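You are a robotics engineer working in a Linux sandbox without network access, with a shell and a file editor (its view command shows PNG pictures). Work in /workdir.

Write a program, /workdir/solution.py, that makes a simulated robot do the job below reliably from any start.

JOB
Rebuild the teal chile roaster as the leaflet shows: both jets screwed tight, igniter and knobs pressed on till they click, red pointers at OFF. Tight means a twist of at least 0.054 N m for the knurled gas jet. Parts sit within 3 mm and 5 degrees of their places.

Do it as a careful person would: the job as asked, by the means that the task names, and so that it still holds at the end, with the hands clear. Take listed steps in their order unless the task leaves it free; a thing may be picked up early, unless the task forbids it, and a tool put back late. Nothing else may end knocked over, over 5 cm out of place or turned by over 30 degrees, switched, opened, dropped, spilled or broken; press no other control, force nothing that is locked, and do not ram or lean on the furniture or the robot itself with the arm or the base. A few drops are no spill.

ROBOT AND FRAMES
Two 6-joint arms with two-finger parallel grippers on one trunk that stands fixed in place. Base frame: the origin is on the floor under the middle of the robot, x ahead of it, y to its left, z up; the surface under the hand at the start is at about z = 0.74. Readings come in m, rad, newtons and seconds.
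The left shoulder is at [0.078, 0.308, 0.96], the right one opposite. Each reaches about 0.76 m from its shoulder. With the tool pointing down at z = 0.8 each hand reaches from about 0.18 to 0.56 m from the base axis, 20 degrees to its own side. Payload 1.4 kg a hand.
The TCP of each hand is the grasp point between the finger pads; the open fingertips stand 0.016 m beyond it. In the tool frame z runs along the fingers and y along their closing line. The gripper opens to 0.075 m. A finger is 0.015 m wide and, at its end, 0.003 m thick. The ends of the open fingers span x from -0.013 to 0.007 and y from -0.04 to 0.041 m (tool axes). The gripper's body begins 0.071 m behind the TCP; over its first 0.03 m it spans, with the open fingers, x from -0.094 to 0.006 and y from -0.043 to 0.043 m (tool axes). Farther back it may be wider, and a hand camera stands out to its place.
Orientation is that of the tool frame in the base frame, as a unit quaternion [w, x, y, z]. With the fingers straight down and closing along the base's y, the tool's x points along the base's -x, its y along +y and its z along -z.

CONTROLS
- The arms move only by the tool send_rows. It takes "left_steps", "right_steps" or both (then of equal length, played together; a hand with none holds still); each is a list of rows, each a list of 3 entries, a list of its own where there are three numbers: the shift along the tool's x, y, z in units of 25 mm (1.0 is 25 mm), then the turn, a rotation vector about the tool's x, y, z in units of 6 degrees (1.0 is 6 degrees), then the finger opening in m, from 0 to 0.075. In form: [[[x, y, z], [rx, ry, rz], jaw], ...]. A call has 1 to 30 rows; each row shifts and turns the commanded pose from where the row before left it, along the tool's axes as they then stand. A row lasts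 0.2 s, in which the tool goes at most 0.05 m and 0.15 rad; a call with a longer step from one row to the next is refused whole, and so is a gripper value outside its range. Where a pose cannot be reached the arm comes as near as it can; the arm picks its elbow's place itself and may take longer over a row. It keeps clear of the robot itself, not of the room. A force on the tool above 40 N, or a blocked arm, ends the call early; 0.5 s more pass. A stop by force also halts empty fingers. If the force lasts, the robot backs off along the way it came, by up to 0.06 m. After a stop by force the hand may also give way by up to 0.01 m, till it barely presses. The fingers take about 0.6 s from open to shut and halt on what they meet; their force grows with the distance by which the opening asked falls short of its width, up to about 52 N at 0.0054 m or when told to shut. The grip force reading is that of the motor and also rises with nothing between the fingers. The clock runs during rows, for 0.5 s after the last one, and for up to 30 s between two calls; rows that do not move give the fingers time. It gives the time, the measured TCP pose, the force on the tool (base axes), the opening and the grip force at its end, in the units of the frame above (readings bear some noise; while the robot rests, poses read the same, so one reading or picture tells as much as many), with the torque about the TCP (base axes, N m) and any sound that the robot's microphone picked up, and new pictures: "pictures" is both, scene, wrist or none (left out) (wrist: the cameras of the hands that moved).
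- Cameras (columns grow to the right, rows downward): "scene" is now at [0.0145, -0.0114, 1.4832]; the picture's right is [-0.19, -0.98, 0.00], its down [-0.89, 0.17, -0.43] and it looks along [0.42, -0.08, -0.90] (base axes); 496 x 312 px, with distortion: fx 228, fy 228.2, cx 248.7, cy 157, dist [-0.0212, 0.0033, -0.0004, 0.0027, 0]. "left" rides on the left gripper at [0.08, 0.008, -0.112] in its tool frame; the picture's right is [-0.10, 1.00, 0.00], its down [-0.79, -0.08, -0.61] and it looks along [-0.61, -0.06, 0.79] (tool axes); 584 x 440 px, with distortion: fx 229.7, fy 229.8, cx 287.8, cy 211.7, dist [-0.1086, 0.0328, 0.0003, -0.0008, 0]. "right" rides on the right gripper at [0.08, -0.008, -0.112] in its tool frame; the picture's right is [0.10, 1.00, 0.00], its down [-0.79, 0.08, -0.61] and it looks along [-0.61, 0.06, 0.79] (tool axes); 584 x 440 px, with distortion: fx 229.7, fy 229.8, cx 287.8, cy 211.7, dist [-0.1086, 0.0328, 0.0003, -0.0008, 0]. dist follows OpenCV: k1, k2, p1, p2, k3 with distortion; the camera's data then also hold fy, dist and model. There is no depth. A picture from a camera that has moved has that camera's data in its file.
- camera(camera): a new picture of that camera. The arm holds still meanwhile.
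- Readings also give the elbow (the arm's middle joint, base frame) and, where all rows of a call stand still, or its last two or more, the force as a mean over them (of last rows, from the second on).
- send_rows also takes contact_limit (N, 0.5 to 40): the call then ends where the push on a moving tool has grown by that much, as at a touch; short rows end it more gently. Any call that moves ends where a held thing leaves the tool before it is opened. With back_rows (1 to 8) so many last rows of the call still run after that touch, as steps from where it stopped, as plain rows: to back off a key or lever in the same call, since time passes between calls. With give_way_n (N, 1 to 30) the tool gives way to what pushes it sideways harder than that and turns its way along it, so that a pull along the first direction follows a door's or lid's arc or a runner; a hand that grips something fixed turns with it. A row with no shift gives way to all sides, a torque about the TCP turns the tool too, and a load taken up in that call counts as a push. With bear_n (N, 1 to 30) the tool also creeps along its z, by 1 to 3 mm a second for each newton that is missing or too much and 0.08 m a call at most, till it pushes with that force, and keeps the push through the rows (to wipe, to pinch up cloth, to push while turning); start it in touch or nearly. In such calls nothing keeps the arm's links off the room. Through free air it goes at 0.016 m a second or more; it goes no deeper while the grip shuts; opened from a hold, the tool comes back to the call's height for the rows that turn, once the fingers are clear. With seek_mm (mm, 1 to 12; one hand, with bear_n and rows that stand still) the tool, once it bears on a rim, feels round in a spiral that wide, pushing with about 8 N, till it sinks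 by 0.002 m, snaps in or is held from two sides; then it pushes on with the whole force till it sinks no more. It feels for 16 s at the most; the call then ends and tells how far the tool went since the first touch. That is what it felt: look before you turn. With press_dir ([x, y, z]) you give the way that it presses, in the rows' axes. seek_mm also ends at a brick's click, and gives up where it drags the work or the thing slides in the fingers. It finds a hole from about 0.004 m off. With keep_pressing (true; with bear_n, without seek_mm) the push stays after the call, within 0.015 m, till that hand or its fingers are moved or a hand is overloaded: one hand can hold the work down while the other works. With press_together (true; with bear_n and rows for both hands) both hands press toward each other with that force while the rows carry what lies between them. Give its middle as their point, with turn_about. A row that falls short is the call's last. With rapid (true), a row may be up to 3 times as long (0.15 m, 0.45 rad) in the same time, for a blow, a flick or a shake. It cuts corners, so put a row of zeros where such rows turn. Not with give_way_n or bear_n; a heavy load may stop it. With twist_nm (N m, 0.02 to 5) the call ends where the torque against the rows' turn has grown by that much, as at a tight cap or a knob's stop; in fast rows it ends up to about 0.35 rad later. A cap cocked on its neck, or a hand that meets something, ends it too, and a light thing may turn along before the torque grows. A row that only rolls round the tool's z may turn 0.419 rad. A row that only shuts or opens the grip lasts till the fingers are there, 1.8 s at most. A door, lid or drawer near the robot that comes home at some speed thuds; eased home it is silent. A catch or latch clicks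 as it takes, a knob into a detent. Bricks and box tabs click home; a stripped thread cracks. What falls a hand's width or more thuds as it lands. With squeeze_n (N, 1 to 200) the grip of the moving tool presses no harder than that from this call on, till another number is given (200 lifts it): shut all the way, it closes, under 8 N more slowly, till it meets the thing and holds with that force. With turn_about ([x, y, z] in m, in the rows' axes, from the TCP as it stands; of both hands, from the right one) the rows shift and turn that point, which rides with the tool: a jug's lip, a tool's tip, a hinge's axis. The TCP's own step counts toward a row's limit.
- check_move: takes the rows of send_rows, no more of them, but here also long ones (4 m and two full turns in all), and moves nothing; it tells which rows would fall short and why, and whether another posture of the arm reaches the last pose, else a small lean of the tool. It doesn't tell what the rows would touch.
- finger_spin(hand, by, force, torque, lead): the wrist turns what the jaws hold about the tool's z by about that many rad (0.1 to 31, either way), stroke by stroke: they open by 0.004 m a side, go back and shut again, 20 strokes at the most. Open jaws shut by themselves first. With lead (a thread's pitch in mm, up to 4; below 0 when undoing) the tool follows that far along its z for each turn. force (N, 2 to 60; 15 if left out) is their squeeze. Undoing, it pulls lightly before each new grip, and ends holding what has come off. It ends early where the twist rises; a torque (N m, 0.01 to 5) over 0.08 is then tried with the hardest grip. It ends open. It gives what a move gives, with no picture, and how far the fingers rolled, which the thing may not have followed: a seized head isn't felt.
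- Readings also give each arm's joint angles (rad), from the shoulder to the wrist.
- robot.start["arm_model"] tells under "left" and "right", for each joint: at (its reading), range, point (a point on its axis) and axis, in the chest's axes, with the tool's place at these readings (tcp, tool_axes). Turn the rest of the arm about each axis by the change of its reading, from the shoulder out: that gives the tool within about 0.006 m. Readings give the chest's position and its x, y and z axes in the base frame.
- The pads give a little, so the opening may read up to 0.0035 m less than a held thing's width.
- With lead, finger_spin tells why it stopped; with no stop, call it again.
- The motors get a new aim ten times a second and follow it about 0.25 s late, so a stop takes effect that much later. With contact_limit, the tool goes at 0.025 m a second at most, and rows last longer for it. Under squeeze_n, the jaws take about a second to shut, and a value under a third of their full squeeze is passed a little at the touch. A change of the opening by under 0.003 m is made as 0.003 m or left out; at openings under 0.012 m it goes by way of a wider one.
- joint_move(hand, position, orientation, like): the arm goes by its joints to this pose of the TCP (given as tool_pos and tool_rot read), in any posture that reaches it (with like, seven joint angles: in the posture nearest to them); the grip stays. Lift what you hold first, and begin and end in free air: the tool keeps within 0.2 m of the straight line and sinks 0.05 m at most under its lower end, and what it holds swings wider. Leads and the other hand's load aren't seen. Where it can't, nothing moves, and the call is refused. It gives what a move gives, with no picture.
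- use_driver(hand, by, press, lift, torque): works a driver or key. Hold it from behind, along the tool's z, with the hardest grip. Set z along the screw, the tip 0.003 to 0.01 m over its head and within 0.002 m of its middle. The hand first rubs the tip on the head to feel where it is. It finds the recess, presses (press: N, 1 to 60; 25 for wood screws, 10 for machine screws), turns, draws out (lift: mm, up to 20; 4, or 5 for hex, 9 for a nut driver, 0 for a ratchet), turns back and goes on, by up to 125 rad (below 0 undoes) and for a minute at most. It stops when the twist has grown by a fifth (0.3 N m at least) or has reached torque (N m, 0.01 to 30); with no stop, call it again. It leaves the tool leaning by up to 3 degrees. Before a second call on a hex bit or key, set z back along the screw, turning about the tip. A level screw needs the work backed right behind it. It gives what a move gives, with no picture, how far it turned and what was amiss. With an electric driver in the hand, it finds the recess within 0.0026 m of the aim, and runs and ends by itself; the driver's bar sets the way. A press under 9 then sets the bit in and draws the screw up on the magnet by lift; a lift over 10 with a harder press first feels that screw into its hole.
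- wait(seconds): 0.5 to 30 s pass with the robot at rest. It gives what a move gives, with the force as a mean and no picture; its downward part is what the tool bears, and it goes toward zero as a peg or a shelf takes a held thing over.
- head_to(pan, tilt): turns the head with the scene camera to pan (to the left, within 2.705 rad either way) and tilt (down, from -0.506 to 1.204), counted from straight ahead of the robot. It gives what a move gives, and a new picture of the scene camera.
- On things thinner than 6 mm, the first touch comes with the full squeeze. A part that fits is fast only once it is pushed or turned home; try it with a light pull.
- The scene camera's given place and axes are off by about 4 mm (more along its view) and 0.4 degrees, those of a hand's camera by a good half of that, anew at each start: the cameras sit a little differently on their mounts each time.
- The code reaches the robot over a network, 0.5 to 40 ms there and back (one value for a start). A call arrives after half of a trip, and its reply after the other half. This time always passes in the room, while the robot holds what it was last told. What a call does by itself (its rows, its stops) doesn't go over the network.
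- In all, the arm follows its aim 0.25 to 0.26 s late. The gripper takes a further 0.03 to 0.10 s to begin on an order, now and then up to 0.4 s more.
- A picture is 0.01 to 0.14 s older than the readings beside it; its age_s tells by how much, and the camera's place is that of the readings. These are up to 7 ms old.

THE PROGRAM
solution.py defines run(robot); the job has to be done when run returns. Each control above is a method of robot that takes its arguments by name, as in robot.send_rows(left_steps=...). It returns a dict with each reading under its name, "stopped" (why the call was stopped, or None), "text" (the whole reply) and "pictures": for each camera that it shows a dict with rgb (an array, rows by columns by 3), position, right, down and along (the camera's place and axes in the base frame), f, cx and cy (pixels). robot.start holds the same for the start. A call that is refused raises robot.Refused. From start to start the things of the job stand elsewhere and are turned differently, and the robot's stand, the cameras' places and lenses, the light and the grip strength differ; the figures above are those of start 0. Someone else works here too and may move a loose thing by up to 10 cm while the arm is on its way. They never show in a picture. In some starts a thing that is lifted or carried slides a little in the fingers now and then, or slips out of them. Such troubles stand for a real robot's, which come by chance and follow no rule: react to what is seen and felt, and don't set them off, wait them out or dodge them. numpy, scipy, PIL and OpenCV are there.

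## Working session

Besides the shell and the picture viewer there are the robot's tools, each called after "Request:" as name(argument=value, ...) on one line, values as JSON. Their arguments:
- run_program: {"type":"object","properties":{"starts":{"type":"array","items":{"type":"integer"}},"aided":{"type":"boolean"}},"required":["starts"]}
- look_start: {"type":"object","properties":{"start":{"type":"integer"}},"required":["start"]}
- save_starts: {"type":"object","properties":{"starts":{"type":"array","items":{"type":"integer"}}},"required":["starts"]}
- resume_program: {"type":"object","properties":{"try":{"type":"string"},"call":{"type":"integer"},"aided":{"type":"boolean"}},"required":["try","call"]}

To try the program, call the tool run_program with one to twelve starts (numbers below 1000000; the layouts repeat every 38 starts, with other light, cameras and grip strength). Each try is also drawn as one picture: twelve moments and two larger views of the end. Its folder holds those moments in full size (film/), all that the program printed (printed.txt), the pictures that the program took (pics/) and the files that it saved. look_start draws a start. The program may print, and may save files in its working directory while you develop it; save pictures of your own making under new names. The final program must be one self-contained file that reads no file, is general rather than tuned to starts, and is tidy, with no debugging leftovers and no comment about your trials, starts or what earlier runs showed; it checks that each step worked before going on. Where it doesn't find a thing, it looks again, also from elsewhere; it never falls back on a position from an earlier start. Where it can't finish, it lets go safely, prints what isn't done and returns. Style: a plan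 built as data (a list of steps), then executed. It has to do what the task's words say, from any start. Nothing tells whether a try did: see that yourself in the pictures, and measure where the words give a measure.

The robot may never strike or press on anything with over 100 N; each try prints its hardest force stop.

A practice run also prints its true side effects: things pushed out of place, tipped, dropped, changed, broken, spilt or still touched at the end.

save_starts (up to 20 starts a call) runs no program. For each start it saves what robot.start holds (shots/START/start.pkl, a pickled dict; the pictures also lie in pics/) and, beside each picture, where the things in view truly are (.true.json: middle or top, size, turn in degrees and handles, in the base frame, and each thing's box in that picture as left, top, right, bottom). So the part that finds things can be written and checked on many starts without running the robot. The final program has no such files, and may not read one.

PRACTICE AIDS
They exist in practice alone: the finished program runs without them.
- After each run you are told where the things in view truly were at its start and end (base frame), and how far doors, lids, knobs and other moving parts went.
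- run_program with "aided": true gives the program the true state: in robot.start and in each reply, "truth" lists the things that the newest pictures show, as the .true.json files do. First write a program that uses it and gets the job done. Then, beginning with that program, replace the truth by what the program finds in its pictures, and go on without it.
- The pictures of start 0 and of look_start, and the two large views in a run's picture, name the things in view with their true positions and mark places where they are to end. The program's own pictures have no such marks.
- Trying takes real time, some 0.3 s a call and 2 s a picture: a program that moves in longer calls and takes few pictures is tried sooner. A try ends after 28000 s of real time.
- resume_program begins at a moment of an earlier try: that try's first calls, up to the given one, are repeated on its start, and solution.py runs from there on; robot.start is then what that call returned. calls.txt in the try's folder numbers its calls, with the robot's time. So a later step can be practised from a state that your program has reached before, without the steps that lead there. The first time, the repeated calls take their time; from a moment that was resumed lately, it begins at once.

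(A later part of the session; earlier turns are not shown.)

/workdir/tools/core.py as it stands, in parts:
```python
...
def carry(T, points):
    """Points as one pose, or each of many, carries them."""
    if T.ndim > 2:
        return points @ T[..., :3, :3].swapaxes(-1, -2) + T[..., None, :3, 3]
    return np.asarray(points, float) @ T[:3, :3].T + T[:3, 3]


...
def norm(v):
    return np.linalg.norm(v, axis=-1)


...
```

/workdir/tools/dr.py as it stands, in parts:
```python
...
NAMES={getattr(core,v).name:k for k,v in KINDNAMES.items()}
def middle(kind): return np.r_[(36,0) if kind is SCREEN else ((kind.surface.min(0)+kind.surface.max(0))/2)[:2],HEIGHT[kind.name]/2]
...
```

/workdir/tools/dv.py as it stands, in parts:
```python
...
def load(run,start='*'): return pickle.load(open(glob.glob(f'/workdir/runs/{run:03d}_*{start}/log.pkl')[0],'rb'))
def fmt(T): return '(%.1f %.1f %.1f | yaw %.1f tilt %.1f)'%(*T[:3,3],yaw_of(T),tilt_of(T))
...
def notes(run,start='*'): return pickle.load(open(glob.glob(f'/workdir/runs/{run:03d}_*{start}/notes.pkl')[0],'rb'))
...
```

```bash
cd /workdir && awk -F'[# ]' '$2>=405 && $2<=470' runs/052_start22/log.txt | grep -v "sight " | cut -c1-230 | head -24; echo; awk -F'[# ]' '$2>=430 && $2<=470' runs/052_start23/log.txt | grep -v "sight " | cut -c1-230 | head -14; echo; awk -F'[# ]' '$2>=566 && $2<=610' runs/052_start8/log.txt | grep -v "sight " | cut -c1-230 | head -22; cat src/51_hand.py
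```

```text
#405 t663 push 16 (0.3 -0.3 -3.0 | 0.0 -0.1 0.0) 1
#408 t667 ===== seat_part set the burner body over the jets real 766 cpu 20
#408 t667 route 73.02 left (731.2 182.8 746.0 | yaw -7.3 tilt 0.0) (723.2 188.9 798.1 | yaw -37.3 tilt 60.0)
#412 t678 again burner body (730.5 180.9 745.9 | yaw -9.1 tilt 0.4) s0.64 n317 | err [-3.4  6.9  0.4] tilt 0 dyaw -1.1
#416 t687 reached (-0.4 0.1 0.0 | -0.2 0.2 0.1)
#417 t688 gripped 0.00 18.50 (1.5 -1.5 3.5 | -0.3 -0.5 -0.1)
#417 t688 TROUBLE the fingers did not close on the part
#423 t697 again small flame cover (582.2 263.0 745.9 | yaw 0.1 tilt 0.0) s1.00 n70 | err [-4.9  6.  -0.1] tilt 0
#423 t697 again gas knob (472.3 144.4 746.0 | yaw 62.8 tilt 0.1) s0.78 n77 | err [-5.8  4.3  0. ] tilt 0 dyaw 0.8
#423 t697 again gas knob (594.1 193.5 746.4 | yaw 97.4 tilt 0.1) s0.93 n95 | err [-4.9  5.4  0.4] tilt 0 dyaw -1.6
#423 t697 stock burner body (729.5 180.1 746.5 | yaw -9.5 tilt 0.0) s0.99 n173 2.16 | err [-3.6  6.2  1. ] tilt 0 dyaw 0.5
#423 t697 stock burner body (729.5 180.1 746.5 | yaw -9.5 tilt 0.1) s0.99 n173 0.86 | err [-3.6  6.2  1. ] tilt 0 dyaw 0.5
#423 t697 stock burner body (729.5 180.1 746.5 | yaw -9.5 tilt 0.1) s0.99 n173 0.86 | err [-3.6  6.2  1. ] tilt 0 dyaw 0.5
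#423 t697 route 90.46 left (729.5 180.1 746.0 | yaw -9.5 tilt 0.0) (720.3 185.3 797.4 | yaw -29.5 tilt 64.0)
#426 t705 again burner body (729.9 182.2 746.3 | yaw -9.5 tilt 0.1) s0.44 n353 | err [-3.1  8.2  0.8] tilt 0 dyaw 0.5
#431 t717 reached (0.3 0.0 0.4 | 0.0 -0.1 -0.0)
#432 t718 gripped 18.60 18.50 (0.2 0.0 0.4 | 0.0 -0.1 -0.0)
#433 t720    ** send_rows stopped in row 5 (left hand): the held thing left the tool; the commanded pose is now the measured one
#433 t720 TROUBLE the left arm stopped: stopped in row 5 (left hand): the held thing left the tool; the commanded pose is now the measured one
#439 t728 again small flame cover (581.8 267.4 745.9 | yaw 0.1 tilt 0.0) s1.00 n71 | err [-4.4  5.4 -0.1] tilt 0
#439 t728 again gas knob (472.2 144.5 746.0 | yaw 62.7 tilt 0.2) s0.80 n77 | err [-5.8  4.3 -0. ] tilt 0 dyaw 0.7
#439 t728 again gas knob (594.1 193.6 746.1 | yaw 97.4 tilt 0.0) s0.92 n92 | err [-4.9  5.4  0.1] tilt 0 dyaw -1.6
#439 t728 stock burner body (728.4 180.5 746.6 | yaw -11.6 tilt 0.2) s0.98 n170 2.15 | err [-3.7  5.6  1.1] tilt 0 dyaw 0.4
#439 t728 stock burner body (728.4 180.5 746.6 | yaw -11.6 tilt 0.2) s0.98 n170 0.86 | err [-3.7  5.6  1.1] tilt 0 dyaw 0.4

#430 t736 push 16 (-0.9 -1.3 -3.9 | -0.5 0.1 0.1) 1
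#433 t740 ===== seat_part set the burner body over the jets real 866 cpu 27
#433 t740 route 65.70 left (699.9 117.6 746.0 | yaw 2.8 tilt 0.0) (690.9 120.4 786.5 | yaw -17.2 tilt 55.0)
#437 t751 again burner body (701.7 114.9 745.2 | yaw -1.5 tilt 0.3) s0.69 n246 | err [ 2.6  2.9 -0.3] tilt 0 dyaw -1.5
#443 t764 reached (-2.2 0.3 -1.8 | 0.0 0.2 -0.1)
#444 t765 gripped 28.80 28.60 (-2.3 -0.1 -1.9 | 0.1 0.1 -0.2)
#445 t767 station 46.75 False (280.0 360.0 740.0 | yaw 90.0 tilt 0.0)
#446 t772    ** send_rows heard: thud | stopped in row 22 (left hand): the held thing left the tool; the commanded pose is now the measured one
#446 t772 TROUBLE the left arm stopped: stopped in row 22 (left hand): the held thing left the tool; the commanded pose is now the measured one
#452 t780 stock burner body (268.6 297.4 736.1 | yaw -88.3 tilt 1.0) s1.00 n120 2.25 | err [-3.4  6.1 -3.4] tilt 0 dyaw 0.7
#452 t780 stock burner body (268.6 297.4 736.1 | yaw -88.3 tilt 1.0) s1.00 n120 1.00 | err [-3.4  6.1 -3.4] tilt 0 dyaw 0.7
#452 t780 stock burner body (268.6 297.4 736.1 | yaw -88.3 tilt 1.0) s1.00 n120 1.00 | err [-3.4  6.1 -3.4] tilt 0 dyaw 0.7
#452 t780 stock burner body (268.6 297.4 736.1 | yaw 91.7 tilt 1.0) s1.00 n120 1.00 | err [-3.4  6.  -3.4] tilt 0 dyaw 0.7
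#452 t780 route 5.79 left (268.6 297.4 740.0 | yaw -88.3 tilt 0.0) (269.4 293.9 782.4 | yaw -78.3 tilt 10.0)

#566 t986 ===== seat_part set the burner body over the jets real 1103 cpu 25
#566 t986 route 49.72 left (732.8 265.4 746.0 | yaw -19.7 tilt 0.0) (722.9 263.6 798.1 | yaw 10.3 tilt 60.0)
#569 t994 again burner body (730.2 264.7 746.9 | yaw -20.6 tilt 0.2) s0.74 n334 | err [-1.   0.7  1.4] tilt 0 dyaw -1.6
#573 t1002 reached (-0.1 -0.4 1.1 | -0.0 -0.2 -0.2)
#574 t1003 gripped 0.00 18.50 (4.3 -0.2 6.8 | 0.0 -1.4 -0.1)
#574 t1003 TROUBLE the fingers did not close on the part
#580 t1011 again small flame cover (579.1 305.0 745.9 | yaw -0.4 tilt 0.1) s0.94 n82 | err [-1.   0.  -0.1] tilt 0
#580 t1011 again gas knob (493.3 236.7 745.8 | yaw 24.4 tilt 0.1) s0.85 n83 | err [-1.8 -0.4 -0.2] tilt 0 dyaw -0.6
#580 t1011 again small flame ring (579.1 233.0 745.7 | yaw -0.3 tilt 0.0) s0.71 n84 | err [-0.9 -0.  -0.3] tilt 0
#580 t1011 stock burner body (729.2 263.1 746.7 | yaw -20.1 tilt 0.2) s0.98 n170 1.97 | err [ 0.1 -0.9  1.2] tilt 0 dyaw -0.1
#580 t1011 stock burner body (729.2 263.1 746.7 | yaw -20.0 tilt 0.2) s0.98 n170 0.69 | err [ 0.1 -0.9  1.2] tilt 0 dyaw -0.0
#580 t1011 route 70.65 left (729.2 263.1 746.0 | yaw -20.1 tilt 0.0) (719.8 266.6 798.1 | yaw -20.1 tilt 60.0)
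#583 t1020 again burner body (728.4 263.8 746.5 | yaw -23.5 tilt 0.1) s0.72 n341 | err [-0.7 -0.2  1. ] tilt 0 dyaw -3.5
#588 t1030 reached (0.8 1.6 -0.5 | 0.3 -0.3 0.1)
#589 t1031 gripped 19.00 18.50 (0.5 -0.0 -0.4 | 0.1 -0.2 -0.1)
#590 t1034    ** send_rows stopped in row 5 (left hand): the held thing left the tool; the commanded pose is now the measured one
#590 t1034 TROUBLE the left arm stopped: stopped in row 5 (left hand): the held thing left the tool; the commanded pose is now the measured one
#596 t1041 again small flame cover (579.0 305.1 746.0 | yaw -0.5 tilt 0.1) s0.91 n81 | err [-1.1  0.1  0. ] tilt 0
#596 t1041 again gas knob (493.5 237.0 746.1 | yaw 24.0 tilt 0.2) s0.89 n64 | err [-1.6 -0.1  0.1] tilt 0 dyaw -1.0
#596 t1041 again small flame ring (579.0 233.0 745.7 | yaw -0.3 tilt 0.0) s0.71 n87 | err [-1.   0.  -0.3] tilt 0
#596 t1041 stock burner body (726.7 264.8 746.7 | yaw -18.6 tilt 0.2) s0.96 n172 1.93 | err [ 0.6 -0.2  1.2] tilt 0 dyaw -0.6
#596 t1041 stock burner body (726.7 264.8 746.7 | yaw -18.6 tilt 0.2) s0.96 n171 0.65 | err [ 0.6 -0.2  1.2] tilt 0 dyaw -0.6
# ------------------------------------------------------------- the gripper

FINGER_FACES = ([(6.5, 16), (-3, 15.5), (-12, 7), (-18, 0), (-34, -20), (6.5, -20)],    # x, z
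                [(6.5, -20), (-34, -20), (-60, -40), (-100, -57), (-100, -66), (7, -66)])
HAND_BODY = [box(FINGER, (-100, 7), (-45, 45), (-101, -66)),
             box(FINGER, (-76, -12), (-32, 32), (-200, -101))]
CAMERA_BODY = [box(FINGER, (62, 93), (-26, 26), (-138, -100))]
HAND_CORNERS = np.array([(x, sign * y, z) for sign in (1, -1) for x, y, z in (
    (5, 22, 16), (-12, 25, 7), (-34, 31, -20), (6, 31, -20), (-60, 36, -40), (-100, 45, -57),
    (7, 45, -66), (-100, 45, -101), (93, 26, -100), (93, 26, -138))])
PADS = at(1.5, 0, 12.5)    # where the fingertips hold small things


def finger_part(face, opening):
    corners = np.array([(x, opening / 2 + y, z) for x, z in face
                        for y in (0, np.interp(-z, (-16, 20, 66), (2.5, 11, 24)))])
    return [Hull(FINGER, corners * (1, sign, 1)) for sign in (1, -1)]


@cache
def hand_shape(opening):
    """The gripper in the tool frame, without its camera."""
    return [solid for face in FINGER_FACES for solid in finger_part(face, opening)] + HAND_BODY


@cache
def hand_points(opening):
    """Points on the two fingertips, and on the rest of the hand."""
    shape = hand_shape(opening)
    return points_on(shape[:2], 5), np.vstack([points_on(shape[2:4], 8), points_on(shape[4:] + CAMERA_BODY, 16)])


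def drawn_back(T, height):
    """A hand's pose, or each of many, raised in the plane of its finger pads."""
    way = (0, 0, 1) - T[..., 2:3, 1] * T[..., :3, 1]
    out = T.copy()
    out[..., :3, 3] += height * way / np.maximum(way[..., 2:], 0.3)
    return out


def pivoted(held, angle, axis=(0, 1, 0)):
    """The pose of a part in the tool frame, after it has turned between the pads."""
    return PADS @ frame(w=np.radians(angle) * np.array(axis)) @ inv(PADS) @ held


def pinch(point, yaw, lean=0.0):
    """The hand pose whose fingertips straddle an upright line and just reach down to a point."""
    rise = 3.5 * np.cos(np.radians(lean)) + 5 * abs(np.sin(np.radians(lean)))
    return hand_pose(np.add(point, (0, 0, rise)), yaw, lean) @ inv(PADS)


class Fingers:
    """The outline of both fingers as their own camera sees it."""

    RIM = np.array([(-34, 0, -25), (-25.1, 0, -12), (-17.8, 0, 0), (-11.6, 0, 7), (-7.2, 0, 12),
                    (-2.9, 0, 15), (4.2, 0.9, 16), (6.2, 2.2, 16), (5, 3.7, 14), (5, 4.8, 8),
                    (5, 6.2, 0), (5, 8.6, -12), (5, 12.2, -20), (5, 16.3, -30), (5, 20.6, -40)])

    swell = 0.001

    def __init__(self, opening):
        rims = [(self.RIM + (0, opening / 2, 0)) * (1, sign, 1) for sign in (1, -1)]
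        self.edges = np.vstack([segment(a, b, 2.5) for rim in rims for a, b in zip(rim, rim[1:])])

    def measure(self, shot, pose, reach):
        edges = carry_edges(pose, self.edges)
        pixels, normals = edge_normals(shot, edges)
        profile = edge_profiles(shot, np.exp(-shot.bands[..., BLACK] / 2), pixels, normals, reach)
        response = 2 * abs(profile[:, 5:-1] - profile[:, 1:-5]) / profile.mean(1, keepdims=True)
        return edges[:, :3], pixels, normals, *best_peaks(response, reach)
```

```bash
cd /workdir && cat tools/hist.py; for x in "039 23" "044 19" "044 8" "049 35" "052 8"; do echo "== $x"; python tools/hist.py $x "roasting screen" | tr ';' '\n' | tail -7 | tr '\n' ';' | cut -c1-500; echo; python tools/hist.py $x "chile roaster" | tr ';' '\n' | tail -2 | tr '\n' ';'; echo; done;  awk -F'[# ]' '$2>=1075 && $2<=1100' runs/052_start8/log.txt | grep -v "sight " | cut -c1-230 | head -20; awk -F'[# ]' '$2>=690 && $2<=706' runs/052_start27/log.txt | grep -v "sight " | cut -c1-230 | head -20
```

```text
"""hist.py run start name : how the true places of a kind changed"""
import sys,pickle
L=pickle.load(open(f'/workdir/runs/{int(sys.argv[1]):03d}_start{sys.argv[2]}/log.pkl','rb')); seen=[]; hi=int(sys.argv[4]) if len(sys.argv)>4 else 1e9
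for i,(n,k,r) in enumerate(L):
    if i>hi: break
    for t in r.get('truth') or []:
        if sys.argv[3] in t['name']:
            v=[round(1000*c) for c in t['centre']]+[t['tilt']]
            if all(max(abs(a-b) for a,b in zip(v,w))>2 for w in seen): seen.append(v); print(' #%d'%(i+1),v,t['yaw'],end=';')
print()
== 039 23
 #1 [672, -400, 758, 0] -90.0; #445 [675, -400, 758, 0] -90.0; #446 [676, -400, 770, 3] -91.0; #447 [677, -461, 758, 0] -92.0;;

 #78 [341, -112, 779, 0] 91.0;;
== 044 19
 #1302 [297, -193, 772, 5] -171.0; #1303 [356, 13, 903, 7] -83.0; #1304 [355, 17, 902, 7] -82.0; #1310 [353, 8, 897, 1] -82.0; #1314 [353, 9, 891, 1] -82.0; #1316 [353, 11, 888, 0] -82.0;;

 #76 [330, 44, 779, 0] -82.0;;
== 044 8
 #885 [470, -60, 918, 66] -145.0; #886 [462, -40, 922, 77] -145.0; #887 [423, -176, 847, 91] -94.0; #888 [498, -245, 799, 19] -129.0; #889 [494, -245, 796, 11] -131.0; #890 [493, -246, 793, 10] -132.0;;

 #81 [336, 43, 779, 0] -83.0;;
== 049 35
 #1232 [301, -62, 894, 4] -94.0; #1239 [277, -70, 895, 5] -111.0; #1246 [276, -70, 896, 2] -111.0; #1249 [282, -73, 894, 11] -111.0; #1303 [280, -60, 895, 11] -120.0; #1354 [280, -63, 895, 11] -118.0;;

 #76 [325, -46, 779, 0] -99.0;;
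== 052 8
 #1 [672, -250, 758, 0] -90.0; #1083 [670, -249, 771, 1] -90.0; #1084 [373, 43, 890, 3] -91.0;;

 #99 [331, 57, 779, 0] -83.0;;
#1075 t1957 ===== seat_part lay the screen on the supports real 2249 cpu 63
#1075 t1957 route 27.33 right (672.1 -223.9 740.0 | yaw -90.2 tilt 0.0) (674.5 -365.2 777.5 | yaw -0.2 tilt 50.0)
#1078 t1965 again roasting screen (675.2 -216.8 738.2 | yaw -94.1 tilt 1.5) s0.66 n570 | err [ 0.7 -0.6 -1. ] tilt 0 dyaw -4.1
#1078 t1965 handle 0.90 (1.8 -2.1 -0.6 | 1.1 0.4 3.6)
#1081 t1973 reached (0.3 0.0 -0.7 | 0.1 0.1 0.0)
#1082 t1974 gripped 61.30 61.40 (0.6 0.2 -0.3 | -0.0 -0.0 -0.0)
#1083 t1976 station 12.44 True (349.5 58.8 870.5 | yaw -83.0 tilt 0.0)
#1084 t1980    ** send_rows stopped in row 17 (right hand): the held thing left the tool; the commanded pose is now the measured one
#1084 t1980 TROUBLE the right arm stopped: stopped in row 17 (right hand): the held thing left the tool; the commanded pose is now the measured one
#692 t1278 inspect small flame ring (352.7 44.3 836.3 | yaw -1.4 tilt 1.0) s0.84 n100 | err [-2.2  2.4  0.3] rel [0.4 0.7 0.3] true [ 1.3 -0.6 36. ] tilt 0
#695 t1284 inspect small flame ring (352.6 44.2 835.9 | yaw -1.4 tilt 0.3) s0.95 n98 | err [-2.4  2.1 -0.1] rel [ 0.2  0.4 -0.1] true [ 1.3 -0.6 36. ] tilt 0
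#695 t1284 confirm [ 1.6 -0.2 -0.1] 0.35 -0.04
#695 t1284 verdict True True [ 1.3 -0.6  0. ] 0
#695 t1284 ===== seat_part set on the small flame cover real 1453 cpu 91
#695 t1284 route inf left (806.2 -315.4 740.0 | yaw 0.1 tilt 0.0) (811.9 -315.4 759.2 | yaw 0.1 tilt 20.0)
#695 t1284 TROUBLE the small flame cover lies where no hand can take it
#701 t1296 stock small flame cover (821.6 -259.1 740.0 | yaw -0.0 tilt 0.0) s0.41 n48 1.00 | err [ 291.5 -564.    -6. ] tilt 0
#701 t1296 stock small flame cover (798.6 -270.7 740.0 | yaw 0.0 tilt 0.0) s0.31 n50 0.96 | err [ 268.5 -575.7   -6. ] tilt 0
#701 t1296 stock small flame cover (806.3 -268.1 740.2 | yaw 0.0 tilt 0.1) s0.33 n49 0.96 | err [ 276.2 -573.1   -5.8] tilt 0
#701 t1296 stock small flame cover (792.9 -272.2 740.1 | yaw 0.1 tilt 0.0) s0.33 n51 0.89 | err [ 262.7 -577.2   -5.9] tilt 0
#704 t1300 again pan support (442.8 -318.7 745.8 | yaw -2.1 tilt 0.2) s0.71 n68 | err [-2.  -4.5  0.4] tilt 0 dyaw -2.1
#704 t1300 again pan support (443.2 -278.6 745.7 | yaw -2.0 tilt 0.1) s0.65 n65 | err [-1.7 -4.4  0.2] tilt 0 dyaw -2.0
#704 t1300 again pan support (442.4 -358.8 745.7 | yaw -1.5 tilt 0.1) s0.72 n50 | err [-2.4 -4.3  0.3] tilt 0 dyaw -1.5
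#704 t1300 again pan support (444.2 -239.4 745.9 | yaw -2.0 tilt 0.1) s0.70 n60 | err [-0.6 -5.1  0.4] tilt 0 dyaw -2.0
#704 t1300 stock small flame cover (795.2 -273.0 739.9 | yaw -0.2 tilt 4.7) s0.54 n21 1.35 | err [ 264.7 -578.4   -6.1] tilt 0
#704 t1300 stock small flame cover (792.9 -274.5 739.9 | yaw -0.1 tilt 0.0) s0.50 n21 0.48 | err [ 262.8 -579.5   -6.1] tilt 0
#704 t1300 stock small flame cover (779.3 -283.6 739.9 | yaw -0.2 tilt 0.0) s0.64 n28 0.62 | err [ 249.2 -588.6   -6.1] tilt 0
#704 t1300 route inf left (795.2 -273.0 740.0 | yaw -0.2 tilt 0.0) (800.8 -273.0 759.2 | yaw -0.2 tilt 20.0)
#704 t1300 TROUBLE the small flame cover lies where no hand can take it
```

```bash
cd /workdir && python tools/hist.py 052 24 "pan support" 1200 | cut -c1-1500; awk -F'[# ]' '$2>=855 && $2<=1160' runs/052_start24/log.txt | grep -v "sight \|check_move\|again gas\|again roast" | cut -c1-200 | grep -v "stock.* s0\.[34]" | head -70
```

```text
 #1 [468, -380, 784, 0] 178.0; #1 [467, -420, 784, 0] 178.0; #1 [466, -460, 784, 0] 178.0; #1 [464, -500, 784, 0] 178.0; #863 [467, -380, 807, 1] 178.0; #864 [303, -153, 869, 0] -139.0; #865 [301, -156, 866, 1] -139.0; #875 [298, -158, 860, 1] -139.0; #876 [298, -161, 860, 1] -139.0; #879 [299, -160, 856, 1] -139.0; #880 [299, -161, 851, 1] -139.0; #881 [299, -161, 846, 1] -139.0; #882 [299, -160, 842, 1] -139.0; #886 [299, -161, 839, 0] -139.0; #893 [299, -157, 839, 6] -139.0; #906 [469, -420, 807, 1] 179.0; #907 [314, -45, 870, 1] 130.0; #908 [312, -45, 865, 1] 131.0; #915 [307, -47, 857, 0] 131.0; #919 [307, -46, 852, 0] 131.0; #920 [307, -47, 847, 0] 131.0; #921 [307, -47, 842, 0] 131.0; #923 [307, -46, 839, 0] 131.0; #936 [309, -45, 840, 4] 131.0; #937 [309, -44, 865, 4] 131.0; #938 [420, -56, 865, 0] 41.0; #946 [422, -54, 854, 1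] 41.0; #947 [422, -56, 862, 1] 40.0; #949 [422, -54, 858, 1] 41.0; #950 [422, -57, 856, 1] 41.0; #953 [423, -56, 865, 1] 41.0; #956 [421, -59, 866, 1] 41.0; #962 [425, -52, 860, 1] 41.0; #965 [421, -51, 856, 2] 41.0; #969 [419, -56, 856, 1] 41.0; #970 [422, -54, 849, 1] 41.0; #973 [422, -54, 841, 1] 41.0; #994 [465, -459, 808, 1] 179.0; #995 [414, -166, 871, 1] -50.0; #996 [415, -167, 868, 0] -49.0; #1003 [410, -167, 859, 1] -49.0; #1004 [413, -167, 858, 0] -49.0; #1008 [413, -169, 852, 1] -49.0; #1009 [413, -168, 846, 0] -49.0; #1010 [413, -169, 843, 1] -49.0; #1011 [413, -169, 840, 1] -49.0; #1036 [413, -169, 849, 1] -47.0; #1038 [413, -169, 8
#855 t1559 inspect small flame cover (360.3 -108.3 841.6 | yaw -4.0 tilt 1.4) s0.54 n44 | err [-1.7 -0.4 -2.4] rel [ 0.2 -0.4 -2.4] true [ 1.4 -0.4 44. ] tilt 0
#855 t1559 confirm [ 1.6 -0.7 -2.4] 1.44 0.06
#855 t1559 verdict True True [ 1.5 -0.4  0. ] 0
#855 t1559 ===== seat_part put in the back left pan support real 1822 cpu 64
#855 t1559 route 96.12 right (449.1 -381.8 746.0 | yaw -1.7 tilt 0.0) (450.6 -381.9 786.0 | yaw -177.3 tilt 0.0)
#858 t1565 again pan support (447.7 -382.7 746.0 | yaw -1.5 tilt 0.4) s0.97 n170 | err [-1.1 -3.5  0.5] tilt 0 dyaw 0.5
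#861 t1571 reached (-0.5 -0.1 1.2 | -0.1 -0.0 0.1)
#862 t1572 gripped 7.60 7.60 (-0.2 -0.2 1.2 | 0.0 -0.2 0.2)
#863 t1573 station 91.15 False (281.8 -174.0 801.0 | yaw 41.0 tilt 0.0)
#874 t1588 load pan support (283.7 -170.2 828.3 | yaw 41.1 tilt 1.9) s0.94 n62 (-1.1 0.0 1.4 | -0.0 1.4 -0.0) | err [-1.9 -0.7  0.2] rel [-0.1 -1.1  0.2] true [-56.1 -52.5  27.5] tilt 1 dyaw 0.1
#878 t1597 poised (-0.2 -0.3 20.5 | -0.2 -0.0 -0.1) [0. 0.] w7.6 bend 1.89
#884 t1610 lowered (0.4 -0.4 0.3 | 0.2 0.3 0.1) 0.34 w7.6 bend 1.93
#887 t1614 route 66.28 right (282.6 -174.2 801.0 | yaw 41.1 tilt 0.0) (290.9 -183.7 848.4 | yaw -48.9 tilt 35.0)
#890 t1620 again pan support (282.0 -175.5 801.0 | yaw 39.1 tilt 0.4) s0.99 n87 | err [-1.7 -2.4  0.4] rel [ 0.2 -2.7  0.4] true [-57.8 -57.7   0.5] tilt 0 dyaw -1.9
#896 t1634 reached (-0.2 6.1 28.0 | 5.0 2.8 -3.2)
#896 t1634 TROUBLE something is in the fingers' way
#898 t1637 route 103.71 right (448.6 -421.9 746.0 | yaw -1.6 tilt 0.0) (450.1 -421.9 786.0 | yaw 180.0 tilt 0.0)
#901 t1643 again pan support (446.5 -422.4 746.1 | yaw -0.7 tilt 0.3) s0.96 n171 | err [-1.3 -2.8  0.6] tilt 0 dyaw 1.3
#904 t1649 reached (-0.2 0.7 0.4 | -0.1 0.0 -0.1)
#905 t1650 gripped 7.60 7.60 (0.9 0.3 1.3 | -0.1 -0.1 -0.2)
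#906 t1651 station 98.74 False (292.2 -30.6 801.0 | yaw -49.0 tilt 0.0)
#914 t1671 load pan support (284.4 -15.0 840.6 | yaw -49.2 tilt 42.5) s0.36 n35 (18.9 -0.0 -10.0 | 0.0 42.8 -0.0) | err [-1.2 -0.4 -9. ] rel [ 0.4 -0.3 -9. ] true [-52.9  59.   26.5] tilt 1 dyaw -0.2
#918 t1680 poised (1.4 -0.6 20.9 | 0.0 -0.2 -0.3) [0. 0.] w7.6 bend 1.63
#924 t1693 lowered (-0.4 0.8 3.1 | 0.3 -0.1 0.0) 3.12 w7.6 bend 1.67
#927 t1697 route 86.28 left (292.0 -30.0 804.1 | yaw -49.0 tilt 0.3) (292.9 -31.4 844.1 | yaw -168.2 tilt 0.3)
#931 t1708 again pan support (286.5 -35.5 803.4 | yaw -46.0 tilt 6.4) s0.53 n131 | err [-3.9 -0.6  2.5] rel [-2.2 -1.   2.5] true [-57.8  57.6   0.5] tilt 0 dyaw 3.0
#935 t1717 reached (0.3 -0.2 1.1 | -0.1 0.0 0.1)
#936 t1718 gripped 7.60 7.60 (3.9 3.2 0.4 | 0.7 -0.9 -1.3)
#937 t1720 station 79.26 True (435.8 -40.6 801.0 | yaw -139.0 tilt 0.0)
#945 t1734 load pan support (436.9 -38.3 826.6 | yaw -139.0 tilt 1.3) s0.81 n27 (0.7 0.0 0.2 | -0.0 1.3 0.0) | err [-0.2  2.4 -1.3] rel [ 1.6  2.4 -1.3] true [57.5 57.7 27.5] tilt 0 dyaw -0.0
#949 t1743 poised (-0.2 1.3 18.3 | 0.2 0.1 -0.2) [0. 0.] w7.6 bend 0.45
#952 t1750 lowered (1.9 -0.5 15.5 | -0.3 -0.7 -0.1) 15.55 w7.6 bend 0.50
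#957 t1760 poised (-2.3 -1.7 20.3 | -0.1 0.1 -0.1) [-1.8 -1.2] w7.6 bend 0.44
#960 t1767 lowered (-0.8 -1.1 15.5 | -0.2 -0.3 -0.2) 15.49 w7.6 bend 0.49
#965 t1777 poised (-1.7 5.0 16.4 | 0.6 0.9 0.0) [1.8 1.2] w7.6 bend 0.45
#967 t1782 lowered (-1.2 4.1 15.3 | 0.6 0.2 0.1) 15.33 w7.6 bend 0.48
#972 t1791 poised (-2.3 1.6 15.0 | 0.9 0.6 0.0) [ 0.1 -2.1] w7.6 bend 0.43
#974 t1797 lowered (-2.8 0.7 -0.2 | 0.7 0.5 0.0) -0.17 w7.6 bend 0.51
#976 t1799    ** send_rows left hand out of reach, approached as far as the arm can: row 1 (row 1: the arm can't take that pose from this posture; short by 0.0 m and 0.052 rad)
#981 t1806 inspect pan support (435.4 -37.9 800.5 | yaw -138.1 tilt 0.1) s0.58 n76 | err [ 0.1  2.2 -1. ] rel [ 1.8  2.3 -1. ] true [56.4 58.6  1.5] tilt 3 dyaw 0.9
#984 t1813 inspect pan support (436.8 -40.2 800.2 | yaw -138.5 tilt 2.2) s0.96 n118 | err [ 0.5  1.2 -1.3] rel [ 2.2  1.4 -1.3] true [56.4 58.6  1.5] tilt 3 dyaw 0.5
#984 t1813 confirm [ 1.2  0.8 -0.8] 2.19 0.61
#984 t1813 verdict True True [-1.9  0.3  0.5] 3
#984 t1813 ===== seat_part put in the back right pan support real 2143 cpu 74
#984 t1813 route 5.08 right (446.6 -463.1 746.0 | yaw -1.7 tilt 0.0) (448.1 -463.2 786.0 | yaw -179.7 tilt 0.0)
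#988 t1822 again pan support (445.6 -462.2 746.0 | yaw -0.9 tilt 0.3) s0.96 n170 | err [-1.2 -2.7  0.5] tilt 0 dyaw 1.1
#992 t1830 reached (-1.5 0.7 -0.4 | 0.1 0.2 0.2)
#993 t1831 gripped 7.60 7.60 (-1.3 0.4 0.3 | 0.1 0.2 0.2)
#994 t1832 station 0.05 True (425.2 -184.3 801.0 | yaw 130.8 tilt 0.0)
#1002 t1854 load pan support (427.1 -182.4 829.9 | yaw 130.9 tilt 0.5) s0.86 n35 (-0.8 0.0 0.9 | -0.0 0.3 0.0) | err [-0.3 -0.6  0.4] rel [ 2.2 -0.6  0.4] true [ 58.4 -55.5  29.5] tilt 0 dyaw -0.1
#1006 t1863 poised (-0.0 0.5 18.6 | -0.1 -0.1 0.0) [0. 0.] w7.6 bend 1.58
#1012 t1876 lowered (-0.2 -1.1 0.2 | -0.1 -0.1 0.0) 0.19 w7.6 bend 1.62
#1018 t1887 inspect pan support (421.1 -187.9 801.7 | yaw 131.9 tilt 5.1) s0.70 n144 | err [-2.8 -1.8  0.7] rel [-0.3 -2.1  0.7] true [ 56.5 -57.7   0.5] tilt 0 dyaw 0.9
#1021 t1892 inspect pan support (422.8 -189.7 800.5 | yaw 131.9 tilt 5.0) s0.59 n85 | err [-1.4 -3.5 -0.6] rel [ 1.3 -3.6 -0.6] true [ 56.5 -57.7   0.5] tilt 0 dyaw 0.9
#1021 t1892 confirm [-1.6 -5.7 -0.5] 4.98 1.05
#1024 t1896 inspect pan support (424.0 -183.5 800.3 | yaw 131.6 tilt 1.0) s0.91 n80 | err [-1.2  0.  -0.1] rel [ 1.2 -0.1 -0.1] true [ 56.5 -57.7   0.5] tilt 0 dyaw 0.6
#1027 t1900 inspect pan support (424.8 -183.7 799.4 | yaw 133.0 tilt 1.5) s0.46 n76 | err [-0.3 -0.9 -0.7] rel [ 2.1 -0.9 -0.7] true [ 56.5 -57.7   0.5] tilt 0 dyaw 2.0
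#1027 t1900 confirm [-0.9 -2.7 -1. ] 2.81 1.57
#1027 t1900 verdict False True [-1.8  0.6 -0.5] 0
#1027 t1900 TROUBLE the pan support does not sit right
#1027 t1900 route 0.42 right (423.9 -186.7 800.0 | yaw 132.4 tilt 2.8) (424.2 -184.2 839.9 | yaw -41.7 tilt 2.8)
#1030 t1905 again pan support (423.5 -184.4 801.3 | yaw 137.2 tilt 0.5) s0.64 n77 | err [-3.3 -2.2  0.9] rel [-0.7 -2.5  0.9] true [ 56.5 -57.7   0.5] tilt 0 dyaw 6.2
#1034 t1915 reached (0.5 0.3 0.5 | -0.1 -0.1 -0.0)
#1035 t1916 gripped 7.60 7.60 (1.7 0.8 1.0 | 0.2 -0.4 -1.8)
#1036 t1917 station 0.04 True (424.8 -184.1 801.0 | yaw 130.8 tilt 0.0)
#1044 t1935 load pan support (425.2 -184.3 827.0 | yaw 131.1 tilt 0.9) s0.92 n37 (1.1 0.0 -0.1 | -0.0 0.8 -0.0) | err [-0.5 -0.2  0.3] rel [ 2.1 -0.3  0.3] true [ 56.5 -57.7  26.5] tilt 0 dyaw 0.1
#1048 t1944 poised (-0.2 -0.3 19.6 | 0.0 -0.0 0.1) [0. 0.] w7.6 bend 1.58
#1053 t1955 lowered (0.3 -0.4 -0.1 | -0.1 -0.3 -0.1) -0.13 w7.6 bend 1.62
#1059 t1966 inspect pan support (425.6 -184.9 801.9 | yaw 130.7 tilt 1.5) s0.78 n72 | err [-0.1 -2.9  1.9] rel [ 2.6 -3.   1.9] true [ 57.4 -56.6   0.5] tilt 0 dyaw -0.3
#1062 t1971 inspect pan support (425.1 -184.6 801.3 | yaw 130.8 tilt 0.9) s0.77 n68 | err [-1.2 -2.6  1.1] rel [ 1.6 -2.7  1.1] true [ 57.4 -56.6   0.5] tilt 0 dyaw -0.2
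```

```bash
cd /workdir && cat src/30_solids.py | sed -n 95,182p; cat > tools/t_study.py <<'EOF'
import sys; sys.path.insert(0,'/workdir/tools')
from dr import *
def cases(runs=(50,52)):
    out=[]
    for r in runs:
        for d in sorted(glob.glob(f'/workdir/runs/{r:03d}_start*')):
            ns=[n for n in pickle.load(open(d+'/notes.pkl','rb')) if n['tag'].startswith('study')]
            for k in range(0,len(ns)-2,3): out.append((d[-11:].strip('/s'),ns[k:k+3]))
    return out
if __name__=='__main__':
    cs=cases(); pickle.dump(cs,open('/workdir/tools/studies.pkl','wb'))
    for name,ns in cs:
        n=ns[0]; kind=JET if 'jet' in n['tag'] else IGNITER
        ts=[t for t in n['truth'] if t['name']==NAMES[kind.name]]
        c=carry(n['pose'],middle(kind)); t=min(ts,key=lambda t:norm(1000*np.array(t['centre'])-c)) if ts else None
        print(name,n['n'],kind.name,fmt(n['pose']),'axis %.0f'%np.degrees(np.arctan2(*n['pose'][1::-1,2])),t and (t['centre'],t['yaw'],t['tilt']))
EOF
python tools/t_study.py
```

```text
        points = np.vstack([self.corners, *lines])
        _, kept = np.unique((points / step).round(), axis=0, return_index=True)
        return np.vstack([self.corners, points[kept]])

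    def core(self):
        middle = self.corners.mean(0)
        points = self.points(np.ptp(self.corners, axis=0).max() / 4) - middle
        return np.vstack([middle + 0.4 * points[::2], middle + 0.85 * points])

    def footprint(self, pose):
        return [shadow(carry(pose, self.corners))]

    def edges(self, eye, step):
        return np.vstack([segment(a, b, step) for a, b in self.creases])

    def entry(self, eye, rays):
        rate = rays @ self.planes[:, :3].T + 1e-12
        t = -(self.planes[:, :3] @ eye + self.planes[:, 3]) / rate
        enter = np.where(rate < 0, t, -np.inf).max(1)
        leave = np.where(rate > 0, t, np.inf).min(1)
        return np.where((enter < leave) & (enter > 0), enter, np.inf)


def box(colour, xs, ys, zs, pose=np.eye(4)):
    return Hull(colour, carry(pose, list(itertools.product(xs, ys, zs))))


def cone(colour, *rims):
    """A solid between circles around the z axis, each given by its radius and height."""
    return Hull(colour, np.vstack([circle((0, 0, z), r, r / 2)[:, :3] for r, z in rims]))


ALONG_X = frame(w=(0, np.pi / 2, 0))    # the pose of a tube that lies along x


def points_on(shape, step):
    return np.vstack([solid.points(step) for solid in shape])


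def cast(bodies, eye, rays):
    """Distance and colour of what each ray meets first among these bodies."""
    depth, colour = np.full(len(rays), np.inf), np.full(len(rays), NOTHING)
    for shape, pose in bodies:
        origin, local = carry(inv(pose), eye), rays @ pose[:3, :3]
        for solid in shape:
            t = solid.entry(origin, local)
            colour[t < depth] = solid.colour
            depth = np.minimum(depth, t)
    return depth, colour


def paint(image, outlines, value, corner, step=1.0):
    """Fill a footprint in an image whose rows run along x and columns along y."""
    cells = [((points[:, :2] - corner) / step * 16)[:, ::-1].round().astype(np.int32)
             for points in outlines]
    return cv2.fillPoly(image, cells, value, shift=4)


TABLE = 740.0


class Relief:
    """The height of everything known, on a grid of one mm."""

    CORNER, SIZE = np.array([0, -800]), np.array([1000, 1600])

    def __init__(self, bodies):
        self.maps = {0: np.full(self.SIZE, TABLE, np.float32)}
        layers = [(carry(pose, solid.points(30))[:, 2].max(), solid.footprint(pose))
                  for shape, pose in bodies for solid in shape]
        for top, outlines in sorted(layers, key=lambda layer: layer[0]):
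            paint(self.maps[0], outlines, max(TABLE, top), self.CORNER)

    def height(self, points, margin=0):
        """The greatest height within a margin around each point."""
        if margin not in self.maps:
            kernel = cv2.getStructuringElement(cv2.MORPH_ELLIPSE if margin < 10 else cv2.MORPH_RECT,
                                               (2 * margin + 1,) * 2)
            self.maps[margin] = cv2.dilate(self.maps[0], kernel)
        cells = np.clip(points[..., :2] - self.CORNER + 0.5, 0, self.SIZE - 1).astype(int)
        return self.maps[margin][cells[..., 0], cells[..., 1]]

    def clearance(self, poses, points, margin):
        """By how much the points stay above everything, at one pose or at each of many."""
        points = carry(poses, points)
        return (points[..., 2] - self.height(points, margin)).min(-1)


050_start11 111 igniter (376.0 -241.8 745.7 | yaw 55.5 tilt 90.0) axis 55 ([0.389, -0.229, 0.746], 139.0, 90)
050_start11 120 gas jet (463.5 -184.3 762.0 | yaw 0.2 tilt 0.1) axis 69 ([0.468, -0.185, 0.77], -90.0, 0)
050_start11 174 gas jet (383.2 -194.0 747.0 | yaw -138.6 tilt 89.9) axis -139 ([0.381, -0.199, 0.747], -54.0, 90)
050_start11 221 gas jet (405.5 -160.7 747.2 | yaw 139.0 tilt 90.0) axis 139 ([0.404, -0.153, 0.748], -113.0, 0)
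050_start11 235 gas jet (407.2 -152.0 747.1 | yaw -160.0 tilt 89.9) axis -160 ([0.404, -0.153, 0.748], -113.0, 0)
050_start11 249 gas jet (399.6 -153.9 740.1 | yaw 0.3 tilt 0.0) axis 31 ([0.404, -0.153, 0.748], -113.0, 0)
050_start11 263 gas jet (405.1 -148.9 747.1 | yaw -139.5 tilt 90.0) axis -139 ([0.404, -0.153, 0.748], -113.0, 0)
050_start27 112 igniter (484.3 -184.5 746.1 | yaw 46.4 tilt 90.0) axis 46 ([0.504, -0.165, 0.746], -133.0, 90)
050_start27 195 gas jet (355.7 -242.9 739.8 | yaw -0.5 tilt 0.0) axis 158 ([0.36, -0.241, 0.748], 106.0, 0)
050_start3 112 igniter (398.5 -334.2 745.9 | yaw -124.2 tilt 89.9) axis -124 ([0.392, -0.345, 0.746], -126.0, 90)
050_start3 121 gas jet (421.1 -294.3 762.0 | yaw -0.0 tilt 0.0) axis 132 ([0.424, -0.291, 0.77], -89.0, 0)
050_start3 183 gas jet (277.4 -226.6 747.1 | yaw -97.6 tilt 90.0) axis -98 ([0.281, -0.231, 0.747], 178.0, 90)
050_start3 247 gas jet (337.3 -156.6 799.4 | yaw -0.4 tilt 0.1) axis 35 ([0.341, -0.155, 0.808], 35.0, 0)
050_start3 268 gas jet (337.6 -156.8 799.3 | yaw -0.0 tilt 0.0) axis 53 ([0.341, -0.155, 0.808], 35.0, 0)
050_start3 320 gas jet (376.5 -299.2 746.8 | yaw 161.6 tilt 89.9) axis 162 ([0.372, -0.293, 0.747], -105.0, 90)
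050_start3 337 gas jet (286.0 -325.8 746.9 | yaw 162.6 tilt 89.9) axis 163 ([0.282, -0.319, 0.747], -103.0, 90)
050_start3 363 gas jet (287.5 -299.5 747.0 | yaw -159.9 tilt 90.0) axis -160 ([0.284, -0.299, 0.747], -66.0, 90)
050_start3 397 gas jet (290.4 -344.3 747.0 | yaw 142.5 tilt 89.9) axis 143 ([0.288, -0.335, 0.747], -125.0, 90)
050_start3 420 gas jet (300.0 -321.7 747.0 | yaw -177.4 tilt 89.9) axis -177 ([0.296, -0.318, 0.747], -84.0, 90)
050_start3 450 gas jet (291.6 -385.8 747.0 | yaw 102.1 tilt 89.9) axis 102 ([0.293, -0.373, 0.747], -164.0, 90)
050_start35 174 gas jet (435.3 -280.3 747.0 | yaw -140.5 tilt 89.9) axis -141 ([0.431, -0.284, 0.747], 121.0, 90)
050_start35 200 gas jet (430.4 -273.5 747.0 | yaw -160.3 tilt 90.0) axis -160 ([0.425, -0.275, 0.747], 103.0, 90)
050_start9 90 igniter (376.7 -254.1 746.2 | yaw 47.0 tilt 90.0) axis 47 ([0.389, -0.239, 0.746], 137.0, 90)
050_start9 139 gas jet (377.2 -233.2 747.0 | yaw -99.3 tilt 90.0) axis -99 ([0.377, -0.237, 0.747], -12.0, 90)
050_start9 165 gas jet (341.3 -238.8 747.3 | yaw -41.1 tilt 90.0) axis -41 ([0.35, -0.24, 0.747], 42.0, 90)
050_start9 188 gas jet (330.1 -257.5 747.2 | yaw -1.7 tilt 90.0) axis -2 ([0.34, -0.253, 0.747], 84.0, 90)
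052_start10 385 igniter (496.4 -263.9 745.9 | yaw 78.7 tilt 90.0) axis 79 ([0.5, -0.247, 0.746], 75.0, 90)
052_start11 259 gas jet (447.5 -234.6 761.6 | yaw -0.0 tilt 0.0) axis 129 ([0.45, -0.235, 0.77], -89.0, 0)
052_start11 409 igniter (377.9 -243.9 745.9 | yaw 55.4 tilt 90.0) axis 55 ([0.389, -0.229, 0.746], 139.0, 90)
052_start11 431 igniter (350.8 -220.1 746.0 | yaw 44.7 tilt 90.0) axis 45 ([0.365, -0.208, 0.746], -45.0, 90)
052_start19 253 gas jet (489.8 -151.8 761.9 | yaw -0.1 tilt 0.0) axis 114 ([0.495, -0.15, 0.77], -90.0, 0)
052_start23 367 igniter (450.3 -380.4 745.8 | yaw 142.5 tilt 90.0) axis 142 ([0.435, -0.371, 0.746], 143.0, 90)
052_start24 116 gas jet (428.8 -280.7 761.8 | yaw -0.1 tilt 0.0) axis 170 ([0.429, -0.279, 0.77], -92.0, 0)
052_start24 125 gas jet (475.1 -281.9 762.0 | yaw 0.1 tilt 0.1) axis 54 ([0.475, -0.28, 0.77], -92.0, 0)
052_start24 394 igniter (406.9 -294.4 745.8 | yaw -116.4 tilt 90.0) axis -116 ([0.4, -0.307, 0.746], -110.0, 90)
052_start24 417 igniter (361.9 -275.2 745.8 | yaw -126.7 tilt 89.9) axis -127 ([0.353, -0.286, 0.746], -37.0, 90)
052_start27 419 igniter (483.8 -183.3 745.9 | yaw 45.9 tilt 89.9) axis 46 ([0.504, -0.165, 0.746], -133.0, 90)
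052_start27 512 igniter (228.7 -16.2 805.0 | yaw 116.1 tilt 90.0) axis 116 ([0.226, -0.003, 0.806], -154.0, 90)
052_start27 537 igniter (229.4 10.6 805.0 | yaw -168.0 tilt 90.0) axis -168 ([0.217, 0.006, 0.806], 103.0, 90)
052_start27 559 igniter (204.6 4.2 805.1 | yaw 117.4 tilt 90.0) axis 117 ([0.201, 0.018, 0.806], 27.0, 90)
052_start32 117 gas jet (459.6 -135.1 769.3 | yaw -2.9 tilt 90.0) axis -3 ([0.468, -0.135, 0.77], -90.0, 0)
052_start32 329 gas jet (353.4 66.0 799.3 | yaw -0.2 tilt 0.0) axis 53 ([0.357, 0.065, 0.807], 7.0, 90)
052_start32 456 gas jet (370.7 62.6 806.3 | yaw -161.7 tilt 90.0) axis -162 ([0.366, 0.056, 0.807], -51.0, 90)
052_start32 492 igniter (494.2 -181.8 746.0 | yaw -84.1 tilt 90.0) axis -84 ([0.497, -0.199, 0.746], -96.0, 90)
052_start37 262 gas jet (445.6 -202.8 761.8 | yaw 0.0 tilt 0.0) axis 6 ([0.448, -0.202, 0.77], -91.0, 0)
```

```bash
cd /workdir; wc -l src/*; cat solution.py | head -20; cat tools/build.py
```

```text
     4 src/05_dev.py
    87 src/10_geometry.py
    55 src/20_arm.py
   182 src/30_solids.py
   198 src/40_vision.py
    81 src/50_roaster.py
    72 src/51_hand.py
    88 src/52_models.py
   158 src/54_parts.py
    87 src/60_calibration.py
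   199 src/70_arm.py
   378 src/80_bench.py
   116 src/82_route.py
   446 src/84_skills.py
    31 src/90_plan.py
    81 src/95_run.py
  2263 total
import sys; sys.path.insert(0,'/workdir/tools')
from dr import *
def run(robot):
    core.PATIENCE=6; OVERRULE[0]=False; CAP[0]=420
    go(robot,steps(range(15)))
import glob,sys
src=''.join(open(f).read() for f in sorted(glob.glob('/workdir/src/*.py')))
open('/workdir/tools/core.py','w').write(src)
if 'final' in sys.argv: open('/workdir/solution.py','w').write(src.rstrip()+'\n')
print(src.count('\n'),'lines')
```

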